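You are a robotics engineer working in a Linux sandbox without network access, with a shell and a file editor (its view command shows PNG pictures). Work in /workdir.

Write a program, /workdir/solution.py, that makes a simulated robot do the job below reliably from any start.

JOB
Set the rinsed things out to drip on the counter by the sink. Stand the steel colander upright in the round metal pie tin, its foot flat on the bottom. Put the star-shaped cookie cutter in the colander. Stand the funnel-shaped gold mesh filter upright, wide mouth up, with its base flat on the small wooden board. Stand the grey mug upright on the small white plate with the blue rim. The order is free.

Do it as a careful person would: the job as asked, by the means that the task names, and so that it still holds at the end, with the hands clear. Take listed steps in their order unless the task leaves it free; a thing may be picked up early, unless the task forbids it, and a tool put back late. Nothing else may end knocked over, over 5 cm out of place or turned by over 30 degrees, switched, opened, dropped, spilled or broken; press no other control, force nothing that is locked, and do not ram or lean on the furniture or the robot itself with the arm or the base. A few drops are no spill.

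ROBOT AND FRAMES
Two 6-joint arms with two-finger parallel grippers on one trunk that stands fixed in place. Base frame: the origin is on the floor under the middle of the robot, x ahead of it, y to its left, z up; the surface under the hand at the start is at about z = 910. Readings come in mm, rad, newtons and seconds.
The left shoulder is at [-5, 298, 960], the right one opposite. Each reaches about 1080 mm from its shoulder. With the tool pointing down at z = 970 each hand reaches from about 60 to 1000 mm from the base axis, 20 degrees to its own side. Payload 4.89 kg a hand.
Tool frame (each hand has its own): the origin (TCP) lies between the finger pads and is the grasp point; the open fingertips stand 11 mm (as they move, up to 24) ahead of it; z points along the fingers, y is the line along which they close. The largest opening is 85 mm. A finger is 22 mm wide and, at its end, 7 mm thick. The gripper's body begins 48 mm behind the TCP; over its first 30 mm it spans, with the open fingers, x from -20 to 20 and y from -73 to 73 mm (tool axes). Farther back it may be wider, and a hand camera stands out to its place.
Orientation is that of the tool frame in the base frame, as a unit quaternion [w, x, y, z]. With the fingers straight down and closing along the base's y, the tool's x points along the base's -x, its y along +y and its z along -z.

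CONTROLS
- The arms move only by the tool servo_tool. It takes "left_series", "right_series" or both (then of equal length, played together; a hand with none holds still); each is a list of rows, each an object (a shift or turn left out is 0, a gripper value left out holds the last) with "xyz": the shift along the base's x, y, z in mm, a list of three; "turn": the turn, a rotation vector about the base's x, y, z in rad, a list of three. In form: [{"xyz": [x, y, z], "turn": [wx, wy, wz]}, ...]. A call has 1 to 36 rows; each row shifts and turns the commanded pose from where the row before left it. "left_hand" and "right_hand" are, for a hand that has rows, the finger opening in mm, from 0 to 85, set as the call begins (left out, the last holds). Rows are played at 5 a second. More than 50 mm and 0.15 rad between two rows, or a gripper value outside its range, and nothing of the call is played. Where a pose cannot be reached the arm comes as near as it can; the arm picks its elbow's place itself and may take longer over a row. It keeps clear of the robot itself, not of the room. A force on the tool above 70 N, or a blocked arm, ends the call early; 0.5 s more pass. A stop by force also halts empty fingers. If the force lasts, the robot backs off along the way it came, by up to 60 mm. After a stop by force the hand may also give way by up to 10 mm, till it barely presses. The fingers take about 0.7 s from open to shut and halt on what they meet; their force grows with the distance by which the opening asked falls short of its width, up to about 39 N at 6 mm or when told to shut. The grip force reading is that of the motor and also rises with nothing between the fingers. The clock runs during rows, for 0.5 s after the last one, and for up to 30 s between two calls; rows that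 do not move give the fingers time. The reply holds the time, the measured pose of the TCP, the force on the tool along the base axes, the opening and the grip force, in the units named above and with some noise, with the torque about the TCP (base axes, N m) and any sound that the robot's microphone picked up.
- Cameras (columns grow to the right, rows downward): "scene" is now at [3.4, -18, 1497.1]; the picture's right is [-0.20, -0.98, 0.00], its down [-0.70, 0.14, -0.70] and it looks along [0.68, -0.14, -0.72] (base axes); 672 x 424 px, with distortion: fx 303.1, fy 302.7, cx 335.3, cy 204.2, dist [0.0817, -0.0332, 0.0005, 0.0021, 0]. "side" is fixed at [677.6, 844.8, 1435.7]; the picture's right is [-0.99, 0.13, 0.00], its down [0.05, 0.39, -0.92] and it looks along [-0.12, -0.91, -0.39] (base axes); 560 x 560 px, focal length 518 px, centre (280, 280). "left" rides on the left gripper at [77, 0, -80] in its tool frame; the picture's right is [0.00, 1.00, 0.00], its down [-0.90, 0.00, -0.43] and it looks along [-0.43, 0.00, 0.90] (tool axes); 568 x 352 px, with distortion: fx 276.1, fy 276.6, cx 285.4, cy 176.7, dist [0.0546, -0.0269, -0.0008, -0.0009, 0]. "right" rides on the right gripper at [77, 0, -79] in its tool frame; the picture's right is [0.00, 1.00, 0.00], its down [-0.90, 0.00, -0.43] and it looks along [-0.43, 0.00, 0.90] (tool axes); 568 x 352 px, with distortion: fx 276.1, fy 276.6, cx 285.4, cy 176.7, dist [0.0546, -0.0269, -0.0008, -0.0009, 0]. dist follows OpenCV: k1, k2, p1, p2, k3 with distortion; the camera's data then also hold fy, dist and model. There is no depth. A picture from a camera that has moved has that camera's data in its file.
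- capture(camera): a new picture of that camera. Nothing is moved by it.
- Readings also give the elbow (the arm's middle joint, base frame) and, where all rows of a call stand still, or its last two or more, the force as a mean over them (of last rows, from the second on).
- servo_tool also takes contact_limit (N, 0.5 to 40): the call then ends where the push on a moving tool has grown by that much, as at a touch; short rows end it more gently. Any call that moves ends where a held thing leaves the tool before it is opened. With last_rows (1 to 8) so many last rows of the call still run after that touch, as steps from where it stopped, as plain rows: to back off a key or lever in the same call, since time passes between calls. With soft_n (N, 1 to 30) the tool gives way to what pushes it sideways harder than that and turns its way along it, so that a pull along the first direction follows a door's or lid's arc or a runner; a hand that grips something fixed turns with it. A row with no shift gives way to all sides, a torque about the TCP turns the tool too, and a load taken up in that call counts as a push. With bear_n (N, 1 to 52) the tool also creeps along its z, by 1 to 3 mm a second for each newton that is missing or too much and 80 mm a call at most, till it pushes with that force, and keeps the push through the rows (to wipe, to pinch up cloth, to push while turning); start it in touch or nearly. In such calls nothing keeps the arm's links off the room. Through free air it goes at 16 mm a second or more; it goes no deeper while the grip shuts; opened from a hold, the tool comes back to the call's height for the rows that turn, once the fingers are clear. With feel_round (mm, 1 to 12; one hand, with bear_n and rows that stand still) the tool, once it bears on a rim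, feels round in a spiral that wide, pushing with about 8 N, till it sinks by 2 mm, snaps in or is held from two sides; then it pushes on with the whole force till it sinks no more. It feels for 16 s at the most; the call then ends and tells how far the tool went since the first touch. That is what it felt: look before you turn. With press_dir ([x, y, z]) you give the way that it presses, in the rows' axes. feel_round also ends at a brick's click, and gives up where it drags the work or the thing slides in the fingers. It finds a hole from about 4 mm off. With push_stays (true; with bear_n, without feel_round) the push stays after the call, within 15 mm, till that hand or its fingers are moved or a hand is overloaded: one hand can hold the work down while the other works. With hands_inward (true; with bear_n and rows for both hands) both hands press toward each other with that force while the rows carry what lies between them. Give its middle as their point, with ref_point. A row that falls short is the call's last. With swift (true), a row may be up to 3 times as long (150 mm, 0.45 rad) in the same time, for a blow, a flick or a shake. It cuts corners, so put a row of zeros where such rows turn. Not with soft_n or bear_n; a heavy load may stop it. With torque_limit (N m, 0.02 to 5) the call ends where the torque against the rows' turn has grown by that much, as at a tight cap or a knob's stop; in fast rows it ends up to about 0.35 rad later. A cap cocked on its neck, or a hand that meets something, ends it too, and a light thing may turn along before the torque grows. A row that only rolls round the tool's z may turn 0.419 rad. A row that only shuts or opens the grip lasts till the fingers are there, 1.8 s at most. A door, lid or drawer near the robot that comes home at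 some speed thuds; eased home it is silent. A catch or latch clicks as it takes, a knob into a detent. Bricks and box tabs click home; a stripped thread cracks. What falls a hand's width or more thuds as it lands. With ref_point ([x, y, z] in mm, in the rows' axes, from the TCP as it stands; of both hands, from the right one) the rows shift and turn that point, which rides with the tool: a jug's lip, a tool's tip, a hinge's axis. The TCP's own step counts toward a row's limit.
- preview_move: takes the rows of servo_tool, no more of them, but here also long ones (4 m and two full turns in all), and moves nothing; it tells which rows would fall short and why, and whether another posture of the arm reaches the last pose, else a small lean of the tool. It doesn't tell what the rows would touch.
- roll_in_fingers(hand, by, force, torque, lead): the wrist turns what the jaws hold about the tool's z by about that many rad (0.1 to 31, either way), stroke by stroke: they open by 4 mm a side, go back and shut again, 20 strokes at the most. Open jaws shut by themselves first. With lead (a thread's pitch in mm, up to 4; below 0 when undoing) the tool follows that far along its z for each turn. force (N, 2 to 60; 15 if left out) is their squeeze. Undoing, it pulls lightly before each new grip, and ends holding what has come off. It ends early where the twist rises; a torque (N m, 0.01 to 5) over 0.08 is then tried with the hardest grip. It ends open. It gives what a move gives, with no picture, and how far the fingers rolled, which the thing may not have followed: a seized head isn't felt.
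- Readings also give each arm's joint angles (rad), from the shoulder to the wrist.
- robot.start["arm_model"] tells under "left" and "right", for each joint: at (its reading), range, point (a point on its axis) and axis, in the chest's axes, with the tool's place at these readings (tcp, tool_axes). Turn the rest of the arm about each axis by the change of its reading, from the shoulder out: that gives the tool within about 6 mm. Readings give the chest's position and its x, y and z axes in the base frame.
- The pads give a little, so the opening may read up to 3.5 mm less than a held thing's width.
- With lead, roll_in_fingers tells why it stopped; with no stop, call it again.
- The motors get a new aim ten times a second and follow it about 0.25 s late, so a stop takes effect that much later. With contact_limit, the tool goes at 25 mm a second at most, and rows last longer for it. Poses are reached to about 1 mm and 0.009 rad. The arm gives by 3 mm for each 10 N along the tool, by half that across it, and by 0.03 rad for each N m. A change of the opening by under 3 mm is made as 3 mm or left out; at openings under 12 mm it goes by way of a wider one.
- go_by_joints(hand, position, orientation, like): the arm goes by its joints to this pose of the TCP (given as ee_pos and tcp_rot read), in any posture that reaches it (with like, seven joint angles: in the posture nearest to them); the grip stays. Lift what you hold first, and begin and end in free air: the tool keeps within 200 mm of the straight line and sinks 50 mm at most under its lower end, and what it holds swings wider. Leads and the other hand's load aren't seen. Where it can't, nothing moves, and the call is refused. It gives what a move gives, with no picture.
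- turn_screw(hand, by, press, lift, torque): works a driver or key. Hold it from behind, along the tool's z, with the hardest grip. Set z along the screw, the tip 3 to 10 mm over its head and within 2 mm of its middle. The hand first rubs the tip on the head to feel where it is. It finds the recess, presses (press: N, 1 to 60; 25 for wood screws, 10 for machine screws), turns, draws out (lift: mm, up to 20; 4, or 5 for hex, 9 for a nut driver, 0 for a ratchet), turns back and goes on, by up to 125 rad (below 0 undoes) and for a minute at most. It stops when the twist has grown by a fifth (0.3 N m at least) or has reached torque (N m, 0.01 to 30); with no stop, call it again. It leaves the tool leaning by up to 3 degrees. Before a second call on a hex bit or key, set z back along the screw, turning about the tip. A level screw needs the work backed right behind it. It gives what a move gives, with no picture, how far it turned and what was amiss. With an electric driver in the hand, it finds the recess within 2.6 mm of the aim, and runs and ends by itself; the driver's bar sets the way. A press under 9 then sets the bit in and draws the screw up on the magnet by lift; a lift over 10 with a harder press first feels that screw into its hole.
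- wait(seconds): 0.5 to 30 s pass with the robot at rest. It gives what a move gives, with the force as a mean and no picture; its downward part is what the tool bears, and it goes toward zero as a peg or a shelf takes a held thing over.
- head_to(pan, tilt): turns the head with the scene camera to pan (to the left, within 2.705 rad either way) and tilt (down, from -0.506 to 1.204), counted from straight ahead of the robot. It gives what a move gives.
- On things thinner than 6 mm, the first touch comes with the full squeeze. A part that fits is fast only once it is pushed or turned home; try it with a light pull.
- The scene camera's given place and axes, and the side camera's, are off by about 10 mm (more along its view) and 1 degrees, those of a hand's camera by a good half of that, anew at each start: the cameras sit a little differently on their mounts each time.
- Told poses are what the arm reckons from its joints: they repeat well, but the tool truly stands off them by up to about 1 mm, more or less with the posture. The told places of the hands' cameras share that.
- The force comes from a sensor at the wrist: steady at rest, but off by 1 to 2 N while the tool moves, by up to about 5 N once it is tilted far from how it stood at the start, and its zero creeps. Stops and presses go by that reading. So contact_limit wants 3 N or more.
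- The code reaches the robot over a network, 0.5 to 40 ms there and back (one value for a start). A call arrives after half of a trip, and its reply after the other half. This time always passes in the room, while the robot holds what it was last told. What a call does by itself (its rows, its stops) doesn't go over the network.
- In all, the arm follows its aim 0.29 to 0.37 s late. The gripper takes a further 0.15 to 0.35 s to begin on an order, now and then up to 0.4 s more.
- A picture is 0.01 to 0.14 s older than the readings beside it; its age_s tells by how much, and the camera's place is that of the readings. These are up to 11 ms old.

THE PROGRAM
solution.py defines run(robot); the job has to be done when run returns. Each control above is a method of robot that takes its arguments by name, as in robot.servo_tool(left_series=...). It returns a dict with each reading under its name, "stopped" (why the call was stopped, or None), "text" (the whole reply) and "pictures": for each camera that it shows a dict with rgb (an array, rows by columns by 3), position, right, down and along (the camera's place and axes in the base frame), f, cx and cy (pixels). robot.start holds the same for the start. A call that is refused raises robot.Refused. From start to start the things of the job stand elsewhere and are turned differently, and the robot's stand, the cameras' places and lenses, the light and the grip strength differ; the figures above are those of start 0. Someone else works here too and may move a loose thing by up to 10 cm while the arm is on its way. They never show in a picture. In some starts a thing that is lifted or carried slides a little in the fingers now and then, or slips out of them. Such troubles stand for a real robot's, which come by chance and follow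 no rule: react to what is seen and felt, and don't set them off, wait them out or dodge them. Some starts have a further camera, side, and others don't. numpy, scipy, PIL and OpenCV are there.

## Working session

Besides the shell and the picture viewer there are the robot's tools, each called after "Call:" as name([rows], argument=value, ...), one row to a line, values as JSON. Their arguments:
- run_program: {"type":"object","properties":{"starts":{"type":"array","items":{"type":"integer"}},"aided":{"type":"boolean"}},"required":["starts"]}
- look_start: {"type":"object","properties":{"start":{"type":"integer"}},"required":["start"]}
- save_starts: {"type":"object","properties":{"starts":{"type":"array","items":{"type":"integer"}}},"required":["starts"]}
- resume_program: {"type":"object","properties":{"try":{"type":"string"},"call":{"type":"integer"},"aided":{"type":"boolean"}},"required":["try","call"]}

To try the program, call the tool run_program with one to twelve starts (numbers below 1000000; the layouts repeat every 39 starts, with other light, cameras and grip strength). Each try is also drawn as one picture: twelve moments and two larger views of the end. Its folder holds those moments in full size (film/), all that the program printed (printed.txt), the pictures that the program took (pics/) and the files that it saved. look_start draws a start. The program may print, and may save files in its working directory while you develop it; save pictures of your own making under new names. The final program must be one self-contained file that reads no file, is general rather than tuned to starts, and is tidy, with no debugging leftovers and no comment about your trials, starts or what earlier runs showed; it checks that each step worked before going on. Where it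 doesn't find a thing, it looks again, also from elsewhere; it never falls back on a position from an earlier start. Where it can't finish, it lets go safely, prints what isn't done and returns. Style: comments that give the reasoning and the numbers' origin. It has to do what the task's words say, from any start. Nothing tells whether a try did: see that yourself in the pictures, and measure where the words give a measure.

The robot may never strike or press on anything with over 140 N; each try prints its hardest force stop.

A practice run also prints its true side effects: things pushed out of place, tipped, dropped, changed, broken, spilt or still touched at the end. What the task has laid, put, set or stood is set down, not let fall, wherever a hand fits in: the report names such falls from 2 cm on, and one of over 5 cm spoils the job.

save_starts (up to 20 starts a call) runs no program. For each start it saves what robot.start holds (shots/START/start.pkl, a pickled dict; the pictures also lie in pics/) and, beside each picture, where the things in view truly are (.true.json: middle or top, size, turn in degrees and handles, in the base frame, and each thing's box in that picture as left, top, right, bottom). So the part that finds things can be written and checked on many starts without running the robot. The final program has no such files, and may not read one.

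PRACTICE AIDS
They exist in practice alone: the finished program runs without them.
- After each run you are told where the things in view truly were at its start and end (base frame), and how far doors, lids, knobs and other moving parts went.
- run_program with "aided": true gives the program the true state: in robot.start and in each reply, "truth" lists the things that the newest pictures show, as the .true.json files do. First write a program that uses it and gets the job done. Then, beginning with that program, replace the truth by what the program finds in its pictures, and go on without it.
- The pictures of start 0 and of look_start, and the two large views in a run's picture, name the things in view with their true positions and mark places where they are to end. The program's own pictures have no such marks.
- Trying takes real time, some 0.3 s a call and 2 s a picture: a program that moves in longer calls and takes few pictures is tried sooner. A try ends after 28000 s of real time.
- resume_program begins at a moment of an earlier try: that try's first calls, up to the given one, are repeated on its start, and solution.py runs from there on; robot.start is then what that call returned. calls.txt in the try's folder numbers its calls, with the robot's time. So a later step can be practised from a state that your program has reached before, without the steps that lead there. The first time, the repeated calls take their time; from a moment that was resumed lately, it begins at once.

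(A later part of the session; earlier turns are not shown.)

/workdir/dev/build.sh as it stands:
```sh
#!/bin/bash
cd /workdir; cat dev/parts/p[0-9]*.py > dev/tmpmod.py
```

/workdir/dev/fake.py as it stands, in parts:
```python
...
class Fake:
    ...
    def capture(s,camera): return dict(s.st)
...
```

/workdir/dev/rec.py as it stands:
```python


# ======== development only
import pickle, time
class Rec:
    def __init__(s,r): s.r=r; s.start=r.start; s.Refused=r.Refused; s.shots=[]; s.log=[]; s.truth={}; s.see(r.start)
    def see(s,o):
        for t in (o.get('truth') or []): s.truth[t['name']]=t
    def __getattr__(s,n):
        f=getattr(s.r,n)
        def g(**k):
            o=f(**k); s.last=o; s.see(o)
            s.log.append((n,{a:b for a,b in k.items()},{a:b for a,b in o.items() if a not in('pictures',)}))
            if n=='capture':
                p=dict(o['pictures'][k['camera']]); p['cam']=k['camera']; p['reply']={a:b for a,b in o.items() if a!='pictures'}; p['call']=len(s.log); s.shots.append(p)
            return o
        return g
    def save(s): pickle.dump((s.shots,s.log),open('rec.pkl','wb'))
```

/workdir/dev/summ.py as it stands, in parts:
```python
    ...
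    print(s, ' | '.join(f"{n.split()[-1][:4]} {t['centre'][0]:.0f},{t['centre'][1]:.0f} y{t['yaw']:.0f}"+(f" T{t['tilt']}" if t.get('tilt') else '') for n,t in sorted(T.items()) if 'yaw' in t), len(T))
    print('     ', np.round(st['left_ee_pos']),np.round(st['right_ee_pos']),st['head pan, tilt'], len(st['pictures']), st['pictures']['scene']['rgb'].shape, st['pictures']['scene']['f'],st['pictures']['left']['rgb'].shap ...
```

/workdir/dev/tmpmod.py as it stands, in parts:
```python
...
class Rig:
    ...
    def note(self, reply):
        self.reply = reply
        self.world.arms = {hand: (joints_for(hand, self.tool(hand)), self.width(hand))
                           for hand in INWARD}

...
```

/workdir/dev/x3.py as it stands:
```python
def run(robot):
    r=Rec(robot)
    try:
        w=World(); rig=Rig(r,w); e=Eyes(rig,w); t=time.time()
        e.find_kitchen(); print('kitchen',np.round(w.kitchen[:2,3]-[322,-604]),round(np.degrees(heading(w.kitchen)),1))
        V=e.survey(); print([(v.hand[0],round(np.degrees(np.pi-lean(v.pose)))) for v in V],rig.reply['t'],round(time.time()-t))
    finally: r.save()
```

Call:
run_program(starts=[0,1,2,5,7,9,11,14,16,19,23,28], aided=true)

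```text
start 0: the program crashed; ended at 0 s after 1 calls; force stops 0; side effects: none; picture: runs/005_start0/film.png
truly, at the start (base frame, mm): mesh filter cone middle [720.0, -169.0, 945.0], turned -91.0 degrees; small board middle [754.0, -344.0, 916.0], turned 67.0 degrees; colander middle [445.0, -13.0, 972.0], turned 51.0 degrees; pie tin middle [490.0, -370.0, 927.0], turned -90.0 degrees; star cookie cutter middle [780.0, -504.0, 920.0], turned 143.0 degrees; grey mug middle [859.0, 283.0, 969.0], turned -103.0 degrees; side plate middle [792.0, 7.0, 918.0], turned -109.0 degrees
truly, at the end (base frame, mm): mesh filter cone middle [720.0, -169.0, 945.0], turned -91.0 degrees; small board middle [754.0, -344.0, 916.0], turned 67.0 degrees; colander middle [445.0, -13.0, 972.0], turned 51.0 degrees; pie tin middle [490.0, -370.0, 927.0], turned -90.0 degrees; star cookie cutter middle [780.0, -504.0, 920.0], turned 143.0 degrees; grey mug middle [859.0, 283.0, 969.0], turned -103.0 degrees; side plate middle [792.0, 7.0, 918.0], turned -109.0 degrees
Traceback (most recent call last):
  File "solution.py", line 1141, in run
    e.find_kitchen(); print('kitchen',np.round(w.kitchen[:2,3]-[322,-604]),round(np.degrees(heading(w.kitchen)),1))
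    ~~~~~~~~~~~~~~^^
  File "solution.py", line 1089, in find_kitchen
    views = [self.snap(hand) for hand in INWARD]
             ~~~~~~~~~^^^^^^
  File "solution.py", line 1073, in snap
    view = View(self.rig.picture(hand), self.mounts[hand],
                ~~~~~~~~~~~~~~~~^^^^^^
  File "solution.py", line 992, in picture
    self.note(self.robot.capture(camera=camera))
    ~~~~~~~~~^^^^^^^^^^^^^^^^^^^^^^^^^^^^^^^^^^^
  File "solution.py", line 981, in note
    self.world.arms = {hand: (joints_for(hand, self.tool(hand)), self.width(hand))
                                               ~~~~~~~~~^^^^^^
  File "solution.py", line 985, in tool
    axes = Rotation.from_quat(np.roll(self.reply[hand + "_tcp_rot"], -1)).as_matrix()
                                      ~~~~~~~~~~^^^^^^^^^^^^^^^^^^^
KeyError: 'left_tcp_rot'

start 1: the program crashed; ended at 0 s after 1 calls; force stops 0; side effects: none; picture: runs/005_start1/film.png
truly, at the start (base frame, mm): mesh filter cone middle [856.0, -306.0, 945.0], turned 20.0 degrees; small board middle [871.0, -542.0, 916.0], turned 162.0 degrees; colander middle [523.0, -27.0, 972.0], turned -175.0 degrees; pie tin middle [514.0, -350.0, 927.0], turned 170.0 degrees; star cookie cutter middle [691.0, -344.0, 920.0], turned 168.0 degrees; grey mug middle [894.0, 218.0, 969.0], turned 110.0 degrees; side plate middle [810.0, 17.0, 918.0], turned 35.0 degrees
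truly, at the end (base frame, mm): mesh filter cone middle [856.0, -306.0, 945.0], turned 20.0 degrees; small board middle [871.0, -542.0, 916.0], turned 162.0 degrees; colander middle [523.0, -27.0, 972.0], turned -175.0 degrees; pie tin middle [514.0, -350.0, 927.0], turned 170.0 degrees; star cookie cutter middle [691.0, -344.0, 920.0], turned 168.0 degrees; grey mug middle [894.0, 218.0, 969.0], turned 110.0 degrees; side plate middle [810.0, 17.0, 918.0], turned 35.0 degrees
Traceback (most recent call last):
  File "solution.py", line 1141, in run
    e.find_kitchen(); print('kitchen',np.round(w.kitchen[:2,3]-[322,-604]),round(np.degrees(heading(w.kitchen)),1))
    ~~~~~~~~~~~~~~^^
  File "solution.py", line 1089, in find_kitchen
    views = [self.snap(hand) for hand in INWARD]
             ~~~~~~~~~^^^^^^
  File "solution.py", line 1073, in snap
    view = View(self.rig.picture(hand), self.mounts[hand],
                ~~~~~~~~~~~~~~~~^^^^^^
  File "solution.py", line 992, in picture
    self.note(self.robot.capture(camera=camera))
    ~~~~~~~~~^^^^^^^^^^^^^^^^^^^^^^^^^^^^^^^^^^^
  File "solution.py", line 981, in note
    self.world.arms = {hand: (joints_for(hand, self.tool(hand)), self.width(hand))
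                                               ~~~~~~~~~^^^^^^
  File "solution.py", line 985, in tool
    axes = Rotation.from_quat(np.roll(self.reply[hand + "_tcp_rot"], -1)).as_matrix()
                                      ~~~~~~~~~~^^^^^^^^^^^^^^^^^^^
KeyError: 'left_tcp_rot'

start 2: the program crashed; ended at 0 s after 1 calls; force stops 0; side effects: none; picture: runs/005_start2/film.png
truly, at the start (base frame, mm): mesh filter cone middle [873.0, -148.0, 945.0], turned -88.0 degrees; small board middle [779.0, -408.0, 916.0], turned 12.0 degrees; colander middle [488.0, 68.0, 972.0], turned -3.0 degrees; pie tin middle [505.0, -341.0, 927.0], turned 14.0 degrees; star cookie cutter middle [593.0, -545.0, 920.0], turned -148.0 degrees; grey mug middle [894.0, 222.0, 969.0], turned 110.0 degrees; side plate middle [802.0, 43.0, 918.0], turned -92.0 degrees
truly, at the end (base frame, mm): mesh filter cone middle [873.0, -148.0, 945.0], turned -88.0 degrees; small board middle [779.0, -408.0, 916.0], turned 12.0 degrees; colander middle [488.0, 68.0, 972.0], turned -3.0 degrees; pie tin middle [505.0, -341.0, 927.0], turned 14.0 degrees; star cookie cutter middle [593.0, -545.0, 920.0], turned -148.0 degrees; grey mug middle [894.0, 222.0, 969.0], turned 110.0 degrees; side plate middle [802.0, 43.0, 918.0], turned -92.0 degrees
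Traceback (most recent call last):
  File "solution.py", line 1141, in run
    e.find_kitchen(); print('kitchen',np.round(w.kitchen[:2,3]-[322,-604]),round(np.degrees(heading(w.kitchen)),1))
    ~~~~~~~~~~~~~~^^
  File "solution.py", line 1089, in find_kitchen
    views = [self.snap(hand) for hand in INWARD]
             ~~~~~~~~~^^^^^^
  File "solution.py", line 1073, in snap
    view = View(self.rig.picture(hand), self.mounts[hand],
                ~~~~~~~~~~~~~~~~^^^^^^
  File "solution.py", line 992, in picture
    self.note(self.robot.capture(camera=camera))
    ~~~~~~~~~^^^^^^^^^^^^^^^^^^^^^^^^^^^^^^^^^^^
  File "solution.py", line 981, in note
    self.world.arms = {hand: (joints_for(hand, self.tool(hand)), self.width(hand))
                                               ~~~~~~~~~^^^^^^
  File "solution.py", line 985, in tool
    axes = Rotation.from_quat(np.roll(self.reply[hand + "_tcp_rot"], -1)).as_matrix()
                                      ~~~~~~~~~~^^^^^^^^^^^^^^^^^^^
KeyError: 'left_tcp_rot'

start 5: the program crashed; ended at 0 s after 1 calls; force stops 0; side effects: none; picture: runs/005_start5/film.png
truly, at the start (base frame, mm): mesh filter cone middle [750.0, -220.0, 945.0], turned -90.0 degrees; small board middle [790.0, -460.0, 916.0], turned 97.0 degrees; colander middle [502.0, -53.0, 972.0], turned 118.0 degrees; pie tin middle [459.0, -478.0, 927.0], turned -175.0 degrees; star cookie cutter middle [862.0, -588.0, 920.0], turned 19.0 degrees; grey mug middle [894.0, 181.0, 969.0], turned 110.0 degrees; side plate middle [871.0, -53.0, 918.0], turned -178.0 degrees
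truly, at the end (base frame, mm): mesh filter cone middle [750.0, -220.0, 945.0], turned -90.0 degrees; small board middle [790.0, -460.0, 916.0], turned 97.0 degrees; colander middle [502.0, -53.0, 972.0], turned 118.0 degrees; pie tin middle [459.0, -478.0, 927.0], turned -175.0 degrees; star cookie cutter middle [862.0, -588.0, 920.0], turned 19.0 degrees; grey mug middle [894.0, 181.0, 969.0], turned 110.0 degrees; side plate middle [871.0, -53.0, 918.0], turned -178.0 degrees
Traceback (most recent call last):
  File "solution.py", line 1141, in run
    e.find_kitchen(); print('kitchen',np.round(w.kitchen[:2,3]-[322,-604]),round(np.degrees(heading(w.kitchen)),1))
    ~~~~~~~~~~~~~~^^
  File "solution.py", line 1089, in find_kitchen
    views = [self.snap(hand) for hand in INWARD]
             ~~~~~~~~~^^^^^^
  File "solution.py", line 1073, in snap
    view = View(self.rig.picture(hand), self.mounts[hand],
                ~~~~~~~~~~~~~~~~^^^^^^
  File "solution.py", line 992, in picture
    self.note(self.robot.capture(camera=camera))
    ~~~~~~~~~^^^^^^^^^^^^^^^^^^^^^^^^^^^^^^^^^^^
  File "solution.py", line 981, in note
    self.world.arms = {hand: (joints_for(hand, self.tool(hand)), self.width(hand))
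                                               ~~~~~~~~~^^^^^^
  File "solution.py", line 985, in tool
    axes = Rotation.from_quat(np.roll(self.reply[hand + "_tcp_rot"], -1)).as_matrix()
                                      ~~~~~~~~~~^^^^^^^^^^^^^^^^^^^
KeyError: 'left_tcp_rot'

start 7: the program crashed; ended at 0 s after 1 calls; force stops 0; side effects: none; picture: runs/005_start7/film.png
truly, at the start (base frame, mm): mesh filter cone middle [771.0, -570.0, 945.0], turned -80.0 degrees; small board middle [700.0, -770.0, 916.0], turned 0.0 degrees; colander middle [464.0, -466.0, 972.0], turned 171.0 degrees; pie tin middle [490.0, -770.0, 927.0], turned -90.0 degrees; star cookie cutter middle [686.0, -949.0, 920.0], turned -161.0 degrees; grey mug middle [845.0, -104.0, 969.0], turned -180.0 degrees; side plate middle [820.0, -331.0, 918.0], turned 77.0 degrees; glass cabinet left door middle [624.0, -474.0, 1677.0], turned to 0.0 degrees (shut 0.0, open 105.0); faucet spout middle [789.0, 111.0, 1135.0], turned to 0.0 degrees (shut 0.0, open 95.0)
truly, at the end (base frame, mm): mesh filter cone middle [771.0, -570.0, 945.0], turned -80.0 degrees; small board middle [700.0, -770.0, 916.0], turned 0.0 degrees; colander middle [464.0, -466.0, 972.0], turned 171.0 degrees; pie tin middle [490.0, -770.0, 927.0], turned -90.0 degrees; star cookie cutter middle [686.0, -949.0, 920.0], turned -161.0 degrees; grey mug middle [845.0, -104.0, 969.0], turned -180.0 degrees; side plate middle [820.0, -331.0, 918.0], turned 77.0 degrees; glass cabinet left door middle [624.0, -474.0, 1677.0], turned to 0.0 degrees (shut 0.0, open 105.0); faucet spout middle [789.0, 111.0, 1135.0], turned to 0.0 degrees (shut 0.0, open 95.0)
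truly, parts that move: glass cabinet left door turns from 0 (shut) to 105 (open) degrees: 0 at the start, 0 to 0 on the way, 0 at the end; faucet spout turns from 0 (shut) to 95 (open) degrees: 0 at the start, 0 to 0 on the way, 0 at the end
Traceback (most recent call last):
  File "solution.py", line 1141, in run
    e.find_kitchen(); print('kitchen',np.round(w.kitchen[:2,3]-[322,-604]),round(np.degrees(heading(w.kitchen)),1))
    ~~~~~~~~~~~~~~^^
  File "solution.py", line 1089, in find_kitchen
    views = [self.snap(hand) for hand in INWARD]
             ~~~~~~~~~^^^^^^
  File "solution.py", line 1073, in snap
    view = View(self.rig.picture(hand), self.mounts[hand],
                ~~~~~~~~~~~~~~~~^^^^^^
  File "solution.py", line 992, in picture
    self.note(self.robot.capture(camera=camera))
    ~~~~~~~~~^^^^^^^^^^^^^^^^^^^^^^^^^^^^^^^^^^^
  File "solution.py", line 981, in note
    self.world.arms = {hand: (joints_for(hand, self.tool(hand)), self.width(hand))
                                               ~~~~~~~~~^^^^^^
  File "solution.py", line 985, in tool
    axes = Rotation.from_quat(np.roll(self.reply[hand + "_tcp_rot"], -1)).as_matrix()
                                      ~~~~~~~~~~^^^^^^^^^^^^^^^^^^^
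KeyError: 'left_tcp_rot'

start 9: the program crashed; ended at 0 s after 1 calls; force stops 0; side effects: none; picture: runs/005_start9/film.png
truly, at the start (base frame, mm): mesh filter cone middle [693.0, -173.0, 945.0], turned 180.0 degrees; small board middle [707.0, -368.0, 916.0], turned -8.0 degrees; colander middle [426.0, -17.0, 972.0], turned 101.0 degrees; pie tin middle [357.0, -382.0, 927.0], turned -91.0 degrees; star cookie cutter middle [617.0, -547.0, 920.0], turned -87.0 degrees; grey mug middle [791.0, 250.0, 969.0], turned 178.0 degrees; side plate middle [744.0, 13.0, 918.0], turned -31.0 degrees; glass cabinet right door middle [574.0, -421.0, 1677.0], turned to 0.0 degrees (shut 0.0, open 105.0); glass cabinet left door middle [574.0, -74.0, 1677.0], turned to 0.0 degrees (shut 0.0, open 105.0)
truly, at the end (base frame, mm): mesh filter cone middle [693.0, -173.0, 945.0], turned 180.0 degrees; small board middle [707.0, -368.0, 916.0], turned -8.0 degrees; colander middle [426.0, -17.0, 972.0], turned 101.0 degrees; pie tin middle [357.0, -382.0, 927.0], turned -91.0 degrees; star cookie cutter middle [617.0, -547.0, 920.0], turned -87.0 degrees; grey mug middle [791.0, 250.0, 969.0], turned 178.0 degrees; side plate middle [744.0, 13.0, 918.0], turned -31.0 degrees; glass cabinet right door middle [574.0, -421.0, 1677.0], turned to 0.0 degrees (shut 0.0, open 105.0); glass cabinet left door middle [574.0, -74.0, 1677.0], turned to 0.0 degrees (shut 0.0, open 105.0)
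truly, parts that move: glass cabinet right door turns from 0 (shut) to 105 (open) degrees: 0 at the start, 0 to 0 on the way, 0 at the end; glass cabinet left door turns from 0 (shut) to 105 (open) degrees: 0 at the start, 0 to 0 on the way, 0 at the end
Traceback (most recent call last):
  File "solution.py", line 1141, in run
    e.find_kitchen(); print('kitchen',np.round(w.kitchen[:2,3]-[322,-604]),round(np.degrees(heading(w.kitchen)),1))
    ~~~~~~~~~~~~~~^^
  File "solution.py", line 1089, in find_kitchen
    views = [self.snap(hand) for hand in INWARD]
             ~~~~~~~~~^^^^^^
  File "solution.py", line 1073, in snap
    view = View(self.rig.picture(hand), self.mounts[hand],
                ~~~~~~~~~~~~~~~~^^^^^^
  File "solution.py", line 992, in picture
    self.note(self.robot.capture(camera=camera))
    ~~~~~~~~~^^^^^^^^^^^^^^^^^^^^^^^^^^^^^^^^^^^
  File "solution.py", line 981, in note
    self.world.arms = {hand: (joints_for(hand, self.tool(hand)), self.width(hand))
                                               ~~~~~~~~~^^^^^^
  File "solution.py", line 985, in tool
    axes = Rotation.from_quat(np.roll(self.reply[hand + "_tcp_rot"], -1)).as_matrix()
                                      ~~~~~~~~~~^^^^^^^^^^^^^^^^^^^
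KeyError: 'left_tcp_rot'

start 11: the program crashed; ended at 0 s after 1 calls; force stops 0; side effects: none; picture: runs/005_start11/film.png
truly, at the start (base frame, mm): mesh filter cone middle [773.0, -221.0, 945.0], turned -100.0 degrees; small board middle [802.0, -411.0, 916.0], turned -92.0 degrees; colander middle [542.0, -124.0, 972.0], turned -95.0 degrees; pie tin middle [427.0, -536.0, 927.0], turned 86.0 degrees; star cookie cutter middle [775.0, -529.0, 920.0], turned -64.0 degrees; grey mug middle [844.0, 247.0, 969.0], turned 110.0 degrees; side plate middle [815.0, 33.0, 918.0], turned 13.0 degrees
truly, at the end (base frame, mm): mesh filter cone middle [773.0, -221.0, 945.0], turned -100.0 degrees; small board middle [802.0, -411.0, 916.0], turned -92.0 degrees; colander middle [542.0, -124.0, 972.0], turned -95.0 degrees; pie tin middle [427.0, -536.0, 927.0], turned 86.0 degrees; star cookie cutter middle [775.0, -529.0, 920.0], turned -64.0 degrees; grey mug middle [844.0, 247.0, 969.0], turned 110.0 degrees; side plate middle [815.0, 33.0, 918.0], turned 13.0 degrees
Traceback (most recent call last):
  File "solution.py", line 1141, in run
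    e.find_kitchen(); print('kitchen',np.round(w.kitchen[:2,3]-[322,-604]),round(np.degrees(heading(w.kitchen)),1))
    ~~~~~~~~~~~~~~^^
  File "solution.py", line 1089, in find_kitchen
    views = [self.snap(hand) for hand in INWARD]
             ~~~~~~~~~^^^^^^
  File "solution.py", line 1073, in snap
    view = View(self.rig.picture(hand), self.mounts[hand],
                ~~~~~~~~~~~~~~~~^^^^^^
  File "solution.py", line 992, in picture
    self.note(self.robot.capture(camera=camera))
    ~~~~~~~~~^^^^^^^^^^^^^^^^^^^^^^^^^^^^^^^^^^^
  File "solution.py", line 981, in note
    self.world.arms = {hand: (joints_for(hand, self.tool(hand)), self.width(hand))
                                               ~~~~~~~~~^^^^^^
  File "solution.py", line 985, in tool
    axes = Rotation.from_quat(np.roll(self.reply[hand + "_tcp_rot"], -1)).as_matrix()
                                      ~~~~~~~~~~^^^^^^^^^^^^^^^^^^^
KeyError: 'left_tcp_rot'

start 14: the program crashed; ended at 0 s after 1 calls; force stops 0; side effects: none; picture: runs/005_start14/film.png
truly, at the start (base frame, mm): mesh filter cone middle [792.0, -301.0, 945.0], turned -97.0 degrees; small board middle [817.0, -566.0, 916.0], turned -78.0 degrees; colander middle [526.0, -138.0, 972.0], turned -83.0 degrees; pie tin middle [540.0, -520.0, 927.0], turned -90.0 degrees; star cookie cutter middle [440.0, -690.0, 920.0], turned -166.0 degrees; grey mug middle [898.0, 106.0, 969.0], turned 80.0 degrees; side plate middle [795.0, -102.0, 918.0], turned 71.0 degrees
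truly, at the end (base frame, mm): mesh filter cone middle [792.0, -301.0, 945.0], turned -97.0 degrees; small board middle [817.0, -566.0, 916.0], turned -78.0 degrees; colander middle [526.0, -138.0, 972.0], turned -83.0 degrees; pie tin middle [540.0, -520.0, 927.0], turned -90.0 degrees; star cookie cutter middle [440.0, -690.0, 920.0], turned -166.0 degrees; grey mug middle [898.0, 106.0, 969.0], turned 80.0 degrees; side plate middle [795.0, -102.0, 918.0], turned 71.0 degrees
Traceback (most recent call last):
  File "solution.py", line 1141, in run
    e.find_kitchen(); print('kitchen',np.round(w.kitchen[:2,3]-[322,-604]),round(np.degrees(heading(w.kitchen)),1))
    ~~~~~~~~~~~~~~^^
  File "solution.py", line 1089, in find_kitchen
    views = [self.snap(hand) for hand in INWARD]
             ~~~~~~~~~^^^^^^
  File "solution.py", line 1073, in snap
    view = View(self.rig.picture(hand), self.mounts[hand],
                ~~~~~~~~~~~~~~~~^^^^^^
  File "solution.py", line 992, in picture
    self.note(self.robot.capture(camera=camera))
    ~~~~~~~~~^^^^^^^^^^^^^^^^^^^^^^^^^^^^^^^^^^^
  File "solution.py", line 981, in note
    self.world.arms = {hand: (joints_for(hand, self.tool(hand)), self.width(hand))
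                                               ~~~~~~~~~^^^^^^
  File "solution.py", line 985, in tool
    axes = Rotation.from_quat(np.roll(self.reply[hand + "_tcp_rot"], -1)).as_matrix()
                                      ~~~~~~~~~~^^^^^^^^^^^^^^^^^^^
KeyError: 'left_tcp_rot'

start 16: the program crashed; ended at 0 s after 1 calls; force stops 0; side effects: none; picture: runs/005_start16/film.png
truly, at the start (base frame, mm): mesh filter cone middle [777.0, -169.0, 945.0], turned 75.0 degrees; small board middle [759.0, -507.0, 916.0], turned 152.0 degrees; colander middle [425.0, -31.0, 972.0], turned -91.0 degrees; pie tin middle [490.0, -370.0, 927.0], turned -90.0 degrees; star cookie cutter middle [590.0, -533.0, 920.0], turned -90.0 degrees; grey mug middle [825.0, 262.0, 969.0], turned -90.0 degrees; side plate middle [752.0, 14.0, 918.0], turned -91.0 degrees
truly, at the end (base frame, mm): mesh filter cone middle [777.0, -169.0, 945.0], turned 75.0 degrees; small board middle [759.0, -507.0, 916.0], turned 152.0 degrees; colander middle [425.0, -31.0, 972.0], turned -91.0 degrees; pie tin middle [490.0, -370.0, 927.0], turned -90.0 degrees; star cookie cutter middle [590.0, -533.0, 920.0], turned -90.0 degrees; grey mug middle [825.0, 262.0, 969.0], turned -90.0 degrees; side plate middle [752.0, 14.0, 918.0], turned -91.0 degrees
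Traceback (most recent call last):
  File "solution.py", line 1141, in run
    e.find_kitchen(); print('kitchen',np.round(w.kitchen[:2,3]-[322,-604]),round(np.degrees(heading(w.kitchen)),1))
    ~~~~~~~~~~~~~~^^
  File "solution.py", line 1089, in find_kitchen
    views = [self.snap(hand) for hand in INWARD]
             ~~~~~~~~~^^^^^^
  File "solution.py", line 1073, in snap
    view = View(self.rig.picture(hand), self.mounts[hand],
                ~~~~~~~~~~~~~~~~^^^^^^
  File "solution.py", line 992, in picture
    self.note(self.robot.capture(camera=camera))
    ~~~~~~~~~^^^^^^^^^^^^^^^^^^^^^^^^^^^^^^^^^^^
  File "solution.py", line 981, in note
    self.world.arms = {hand: (joints_for(hand, self.tool(hand)), self.width(hand))
                                               ~~~~~~~~~^^^^^^
  File "solution.py", line 985, in tool
    axes = Rotation.from_quat(np.roll(self.reply[hand + "_tcp_rot"], -1)).as_matrix()
                                      ~~~~~~~~~~^^^^^^^^^^^^^^^^^^^
KeyError: 'left_tcp_rot'

start 19: the program crashed; ended at 0 s after 1 calls; force stops 0; side effects: none; picture: runs/005_start19/film.png
truly, at the start (base frame, mm): mesh filter cone middle [736.0, -141.0, 945.0], turned 2.0 degrees; small board middle [771.0, -404.0, 916.0], turned -154.0 degrees; colander middle [415.0, -11.0, 972.0], turned 110.0 degrees; pie tin middle [364.0, -352.0, 927.0], turned 64.0 degrees; star cookie cutter middle [505.0, -547.0, 920.0], turned -82.0 degrees; grey mug middle [793.0, 240.0, 969.0], turned -120.0 degrees; side plate middle [766.0, 12.0, 918.0], turned -1.0 degrees
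truly, at the end (base frame, mm): mesh filter cone middle [736.0, -141.0, 945.0], turned 2.0 degrees; small board middle [771.0, -404.0, 916.0], turned -154.0 degrees; colander middle [415.0, -11.0, 972.0], turned 110.0 degrees; pie tin middle [364.0, -352.0, 927.0], turned 64.0 degrees; star cookie cutter middle [505.0, -547.0, 920.0], turned -82.0 degrees; grey mug middle [793.0, 240.0, 969.0], turned -120.0 degrees; side plate middle [766.0, 12.0, 918.0], turned -1.0 degrees
Traceback (most recent call last):
  File "solution.py", line 1141, in run
    e.find_kitchen(); print('kitchen',np.round(w.kitchen[:2,3]-[322,-604]),round(np.degrees(heading(w.kitchen)),1))
    ~~~~~~~~~~~~~~^^
  File "solution.py", line 1089, in find_kitchen
    views = [self.snap(hand) for hand in INWARD]
             ~~~~~~~~~^^^^^^
  File "solution.py", line 1073, in snap
    view = View(self.rig.picture(hand), self.mounts[hand],
                ~~~~~~~~~~~~~~~~^^^^^^
  File "solution.py", line 992, in picture
    self.note(self.robot.capture(camera=camera))
    ~~~~~~~~~^^^^^^^^^^^^^^^^^^^^^^^^^^^^^^^^^^^
  File "solution.py", line 981, in note
    self.world.arms = {hand: (joints_for(hand, self.tool(hand)), self.width(hand))
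                                               ~~~~~~~~~^^^^^^
  File "solution.py", line 985, in tool
    axes = Rotation.from_quat(np.roll(self.reply[hand + "_tcp_rot"], -1)).as_matrix()
                                      ~~~~~~~~~~^^^^^^^^^^^^^^^^^^^
KeyError: 'left_tcp_rot'

start 23: the program crashed; ended at 0 s after 1 calls; force stops 0; side effects: none; picture: runs/005_start23/film.png
truly, at the start (base frame, mm): mesh filter cone middle [791.0, -309.0, 945.0], turned 134.0 degrees; small board middle [774.0, -547.0, 916.0], turned -90.0 degrees; colander middle [427.0, -70.0, 972.0], turned -102.0 degrees; pie tin middle [482.0, -382.0, 927.0], turned 83.0 degrees; star cookie cutter middle [478.0, -592.0, 920.0], turned -142.0 degrees; grey mug middle [857.0, 207.0, 969.0], turned 110.0 degrees; side plate middle [832.0, -32.0, 918.0], turned -118.0 degrees; microwave door middle [513.0, -804.0, 1051.0], turned to 0.0 degrees (shut 0.0, open 100.0)
truly, at the end (base frame, mm): mesh filter cone middle [791.0, -309.0, 945.0], turned 134.0 degrees; small board middle [774.0, -547.0, 916.0], turned -90.0 degrees; colander middle [427.0, -70.0, 972.0], turned -102.0 degrees; pie tin middle [482.0, -382.0, 927.0], turned 83.0 degrees; star cookie cutter middle [478.0, -592.0, 920.0], turned -142.0 degrees; grey mug middle [857.0, 207.0, 969.0], turned 110.0 degrees; side plate middle [832.0, -32.0, 918.0], turned -118.0 degrees; microwave door middle [513.0, -804.0, 1051.0], turned to 0.0 degrees (shut 0.0, open 100.0)
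truly, parts that move: microwave door turns from 0 (shut) to 100 (open) degrees: 0 at the start, 0 to 0 on the way, 0 at the end
Traceback (most recent call last):
  File "solution.py", line 1141, in run
    e.find_kitchen(); print('kitchen',np.round(w.kitchen[:2,3]-[322,-604]),round(np.degrees(heading(w.kitchen)),1))
    ~~~~~~~~~~~~~~^^
  File "solution.py", line 1089, in find_kitchen
    views = [self.snap(hand) for hand in INWARD]
             ~~~~~~~~~^^^^^^
  File "solution.py", line 1073, in snap
    view = View(self.rig.picture(hand), self.mounts[hand],
                ~~~~~~~~~~~~~~~~^^^^^^
  File "solution.py", line 992, in picture
    self.note(self.robot.capture(camera=camera))
    ~~~~~~~~~^^^^^^^^^^^^^^^^^^^^^^^^^^^^^^^^^^^
  File "solution.py", line 981, in note
    self.world.arms = {hand: (joints_for(hand, self.tool(hand)), self.width(hand))
                                               ~~~~~~~~~^^^^^^
  File "solution.py", line 985, in tool
    axes = Rotation.from_quat(np.roll(self.reply[hand + "_tcp_rot"], -1)).as_matrix()
                                      ~~~~~~~~~~^^^^^^^^^^^^^^^^^^^
KeyError: 'left_tcp_rot'

start 28: the program crashed; ended at 0 s after 1 calls; force stops 0; side effects: none; picture: runs/005_start28/film.png
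truly, at the start (base frame, mm): mesh filter cone middle [850.0, -620.0, 945.0], turned -90.0 degrees; small board middle [885.0, -830.0, 916.0], turned 23.0 degrees; colander middle [617.0, -520.0, 972.0], turned -8.0 degrees; pie tin middle [624.0, -789.0, 927.0], turned 7.0 degrees; star cookie cutter middle [692.0, -996.0, 920.0], turned 170.0 degrees; grey mug middle [990.0, -159.0, 969.0], turned 106.0 degrees; side plate middle [967.0, -396.0, 918.0], turned -33.0 degrees
truly, at the end (base frame, mm): mesh filter cone middle [850.0, -620.0, 945.0], turned -90.0 degrees; small board middle [885.0, -830.0, 916.0], turned 23.0 degrees; colander middle [617.0, -520.0, 972.0], turned -8.0 degrees; pie tin middle [624.0, -789.0, 927.0], turned 7.0 degrees; star cookie cutter middle [692.0, -996.0, 920.0], turned 170.0 degrees; grey mug middle [990.0, -159.0, 969.0], turned 106.0 degrees; side plate middle [967.0, -396.0, 918.0], turned -33.0 degrees
Traceback (most recent call last):
  File "solution.py", line 1141, in run
    e.find_kitchen(); print('kitchen',np.round(w.kitchen[:2,3]-[322,-604]),round(np.degrees(heading(w.kitchen)),1))
    ~~~~~~~~~~~~~~^^
  File "solution.py", line 1089, in find_kitchen
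    views = [self.snap(hand) for hand in INWARD]
             ~~~~~~~~~^^^^^^
  File "solution.py", line 1073, in snap
    view = View(self.rig.picture(hand), self.mounts[hand],
                ~~~~~~~~~~~~~~~~^^^^^^
  File "solution.py", line 992, in picture
    self.note(self.robot.capture(camera=camera))
    ~~~~~~~~~^^^^^^^^^^^^^^^^^^^^^^^^^^^^^^^^^^^
  File "solution.py", line 981, in note
    self.world.arms = {hand: (joints_for(hand, self.tool(hand)), self.width(hand))
                                               ~~~~~~~~~^^^^^^
  File "solution.py", line 985, in tool
    axes = Rotation.from_quat(np.roll(self.reply[hand + "_tcp_rot"], -1)).as_matrix()
                                      ~~~~~~~~~~^^^^^^^^^^^^^^^^^^^
KeyError: 'left_tcp_rot'
```

```bash
cd /workdir; python - <<'EOF'
import pickle
S,L=pickle.load(open('runs/005_start0/rec.pkl','rb'))
print({k:(v if k not in('rgb','reply') else '') for k,v in S[0].items()}); print({k:str(v)[:300] for k,v in S[0]['reply'].items()})
st=pickle.load(open('shots/0/start.pkl','rb')); print(st['left_ee_pos'],st['right_tcp_rot'])
def sub(p,a,b):
    s=open(p).read(); assert s.count(a)>=1,(p,a); open(p,'w').write(s.replace(a,b))
sub('dev/parts/p6_rig.py','''        self.note(self.robot.capture(camera=camera))
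        return self.reply["pictures"][camera]
''','''        return self.robot.capture(camera=camera)["pictures"][camera]
''')
EOF
rm -rf runs/005_*; bash dev/build.sh; cat dev/tmpmod.py dev/rec.py dev/x3.py > solution.py
```

```text
{'position': array([ 297.1,  101.8, 1334.4]), 'right': array([ 0.0012,  1.    , -0.0014]), 'down': array([ 9.020e-01, -5.000e-04,  4.316e-01]), 'along': array([ 0.4316, -0.0018, -0.902 ]), 'f': 276.1, 'cx': 285.4, 'cy': 176.7, 'fy': 276.6, 'dist': array([ 0.0546, -0.0269, -0.0008, -0.0009,  0.    ]), 'model': 'radial', 'age_s': 0.049, 'rgb': '', 'cam': 'left', 'reply': '', 'call': 1}
{'stopped': 'None', 'text': 'taken', 'taken': '', 'truth': "[{'name': 'mesh filter cone', 'centre': [720.0, -169.0, 945.0], 'size': [112.0, 107.0, 69.0], 'yaw': -91.0, 'tilt': 0, 'foot_top_z': [910.0, 979.0]}, {'name': 'small board', 'centre': [754.0, -344.0, 916.0], 'size': [120.0, 240.0, 12.0], 'yaw': 67.0, 'tilt': 0, 'foot_top_z': [910.0, 922.0]}, {'name'"}
[374.6, 101.4, 1253.1] [-0.001, -0.001, 1.0, 0.0]
```

Call:
run_program(starts=[0], aided=true)

```text
start 0: the program ran to its end; ended at 32 s after 18 calls; force stops 0; side effects: none; picture: runs/006_start0/film.png
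truly, at the start (base frame, mm): mesh filter cone middle [720.0, -169.0, 945.0], turned -91.0 degrees; small board middle [754.0, -344.0, 916.0], turned 67.0 degrees; colander middle [445.0, -13.0, 972.0], turned 51.0 degrees; pie tin middle [490.0, -370.0, 927.0], turned -90.0 degrees; star cookie cutter middle [780.0, -504.0, 920.0], turned 143.0 degrees; grey mug middle [859.0, 283.0, 969.0], turned -103.0 degrees; side plate middle [792.0, 7.0, 918.0], turned -109.0 degrees
truly, at the end (base frame, mm): mesh filter cone middle [720.0, -169.0, 945.0], turned -91.0 degrees; small board middle [754.0, -344.0, 916.0], turned 67.0 degrees; colander middle [445.0, -13.0, 972.0], turned 51.0 degrees; pie tin middle [490.0, -370.0, 927.0], turned -90.0 degrees; star cookie cutter middle [780.0, -504.0, 920.0], turned 143.0 degrees; grey mug middle [859.0, 283.0, 969.0], turned -103.0 degrees; side plate middle [792.0, 7.0, 918.0], turned -109.0 degrees; microwave door middle [513.0, -754.0, 1051.0], turned to 0.0 degrees (shut 0.0, open 100.0); microwave plug middle [930.0, -710.0, 1075.0], turned -90.0 degrees; microwave cord middle [892.0, -775.0, 942.0]; disposal switch middle [934.0, -183.0, 1086.0], turned to -18.0 degrees (shut -18.0, open 18.0); microwave turntable middle [624.0, -877.0, 958.0], turned to 0.0 degrees (shut 0.0, open 90.0)
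truly, parts that move: dishwasher dial turns from 0 (shut) to 210 (open) degrees: -0 at the start, -0 to -0 on the way, -0 at the end; faucet spout turns from 0 (shut) to 95 (open) degrees: 0 at the start, 0 to 0 on the way, 0 at the end; cold tap turns from 0 (shut) to 80 (open) degrees: 0 at the start, 0 to 0 on the way, 0 at the end; hot tap turns from 0 (shut) to 80 (open) degrees: 0 at the start, 0 to 0 on the way, 0 at the end; sink light switch turns from -18 (shut) to 18 (open) degrees: -18 at the start, -18 to -18 on the way, -18 at the end; disposal switch turns from -18 (shut) to 18 (open) degrees: -18 at the start, -18 to -18 on the way, -18 at the end; dishwasher start button slides from 0 (shut) to 2 (open) mm: -0 at the start, -0 to -0 on the way, -0 at the end; microwave door turns from 0 (shut) to 100 (open) degrees: 0 at the start, 0 to 0 on the way, 0 at the end
kitchen [ 9. -7.] 0.4
[('l', 11), ('l', 22), ('l', 10), ('r', 10), ('r', 20)] 32.2 44
```

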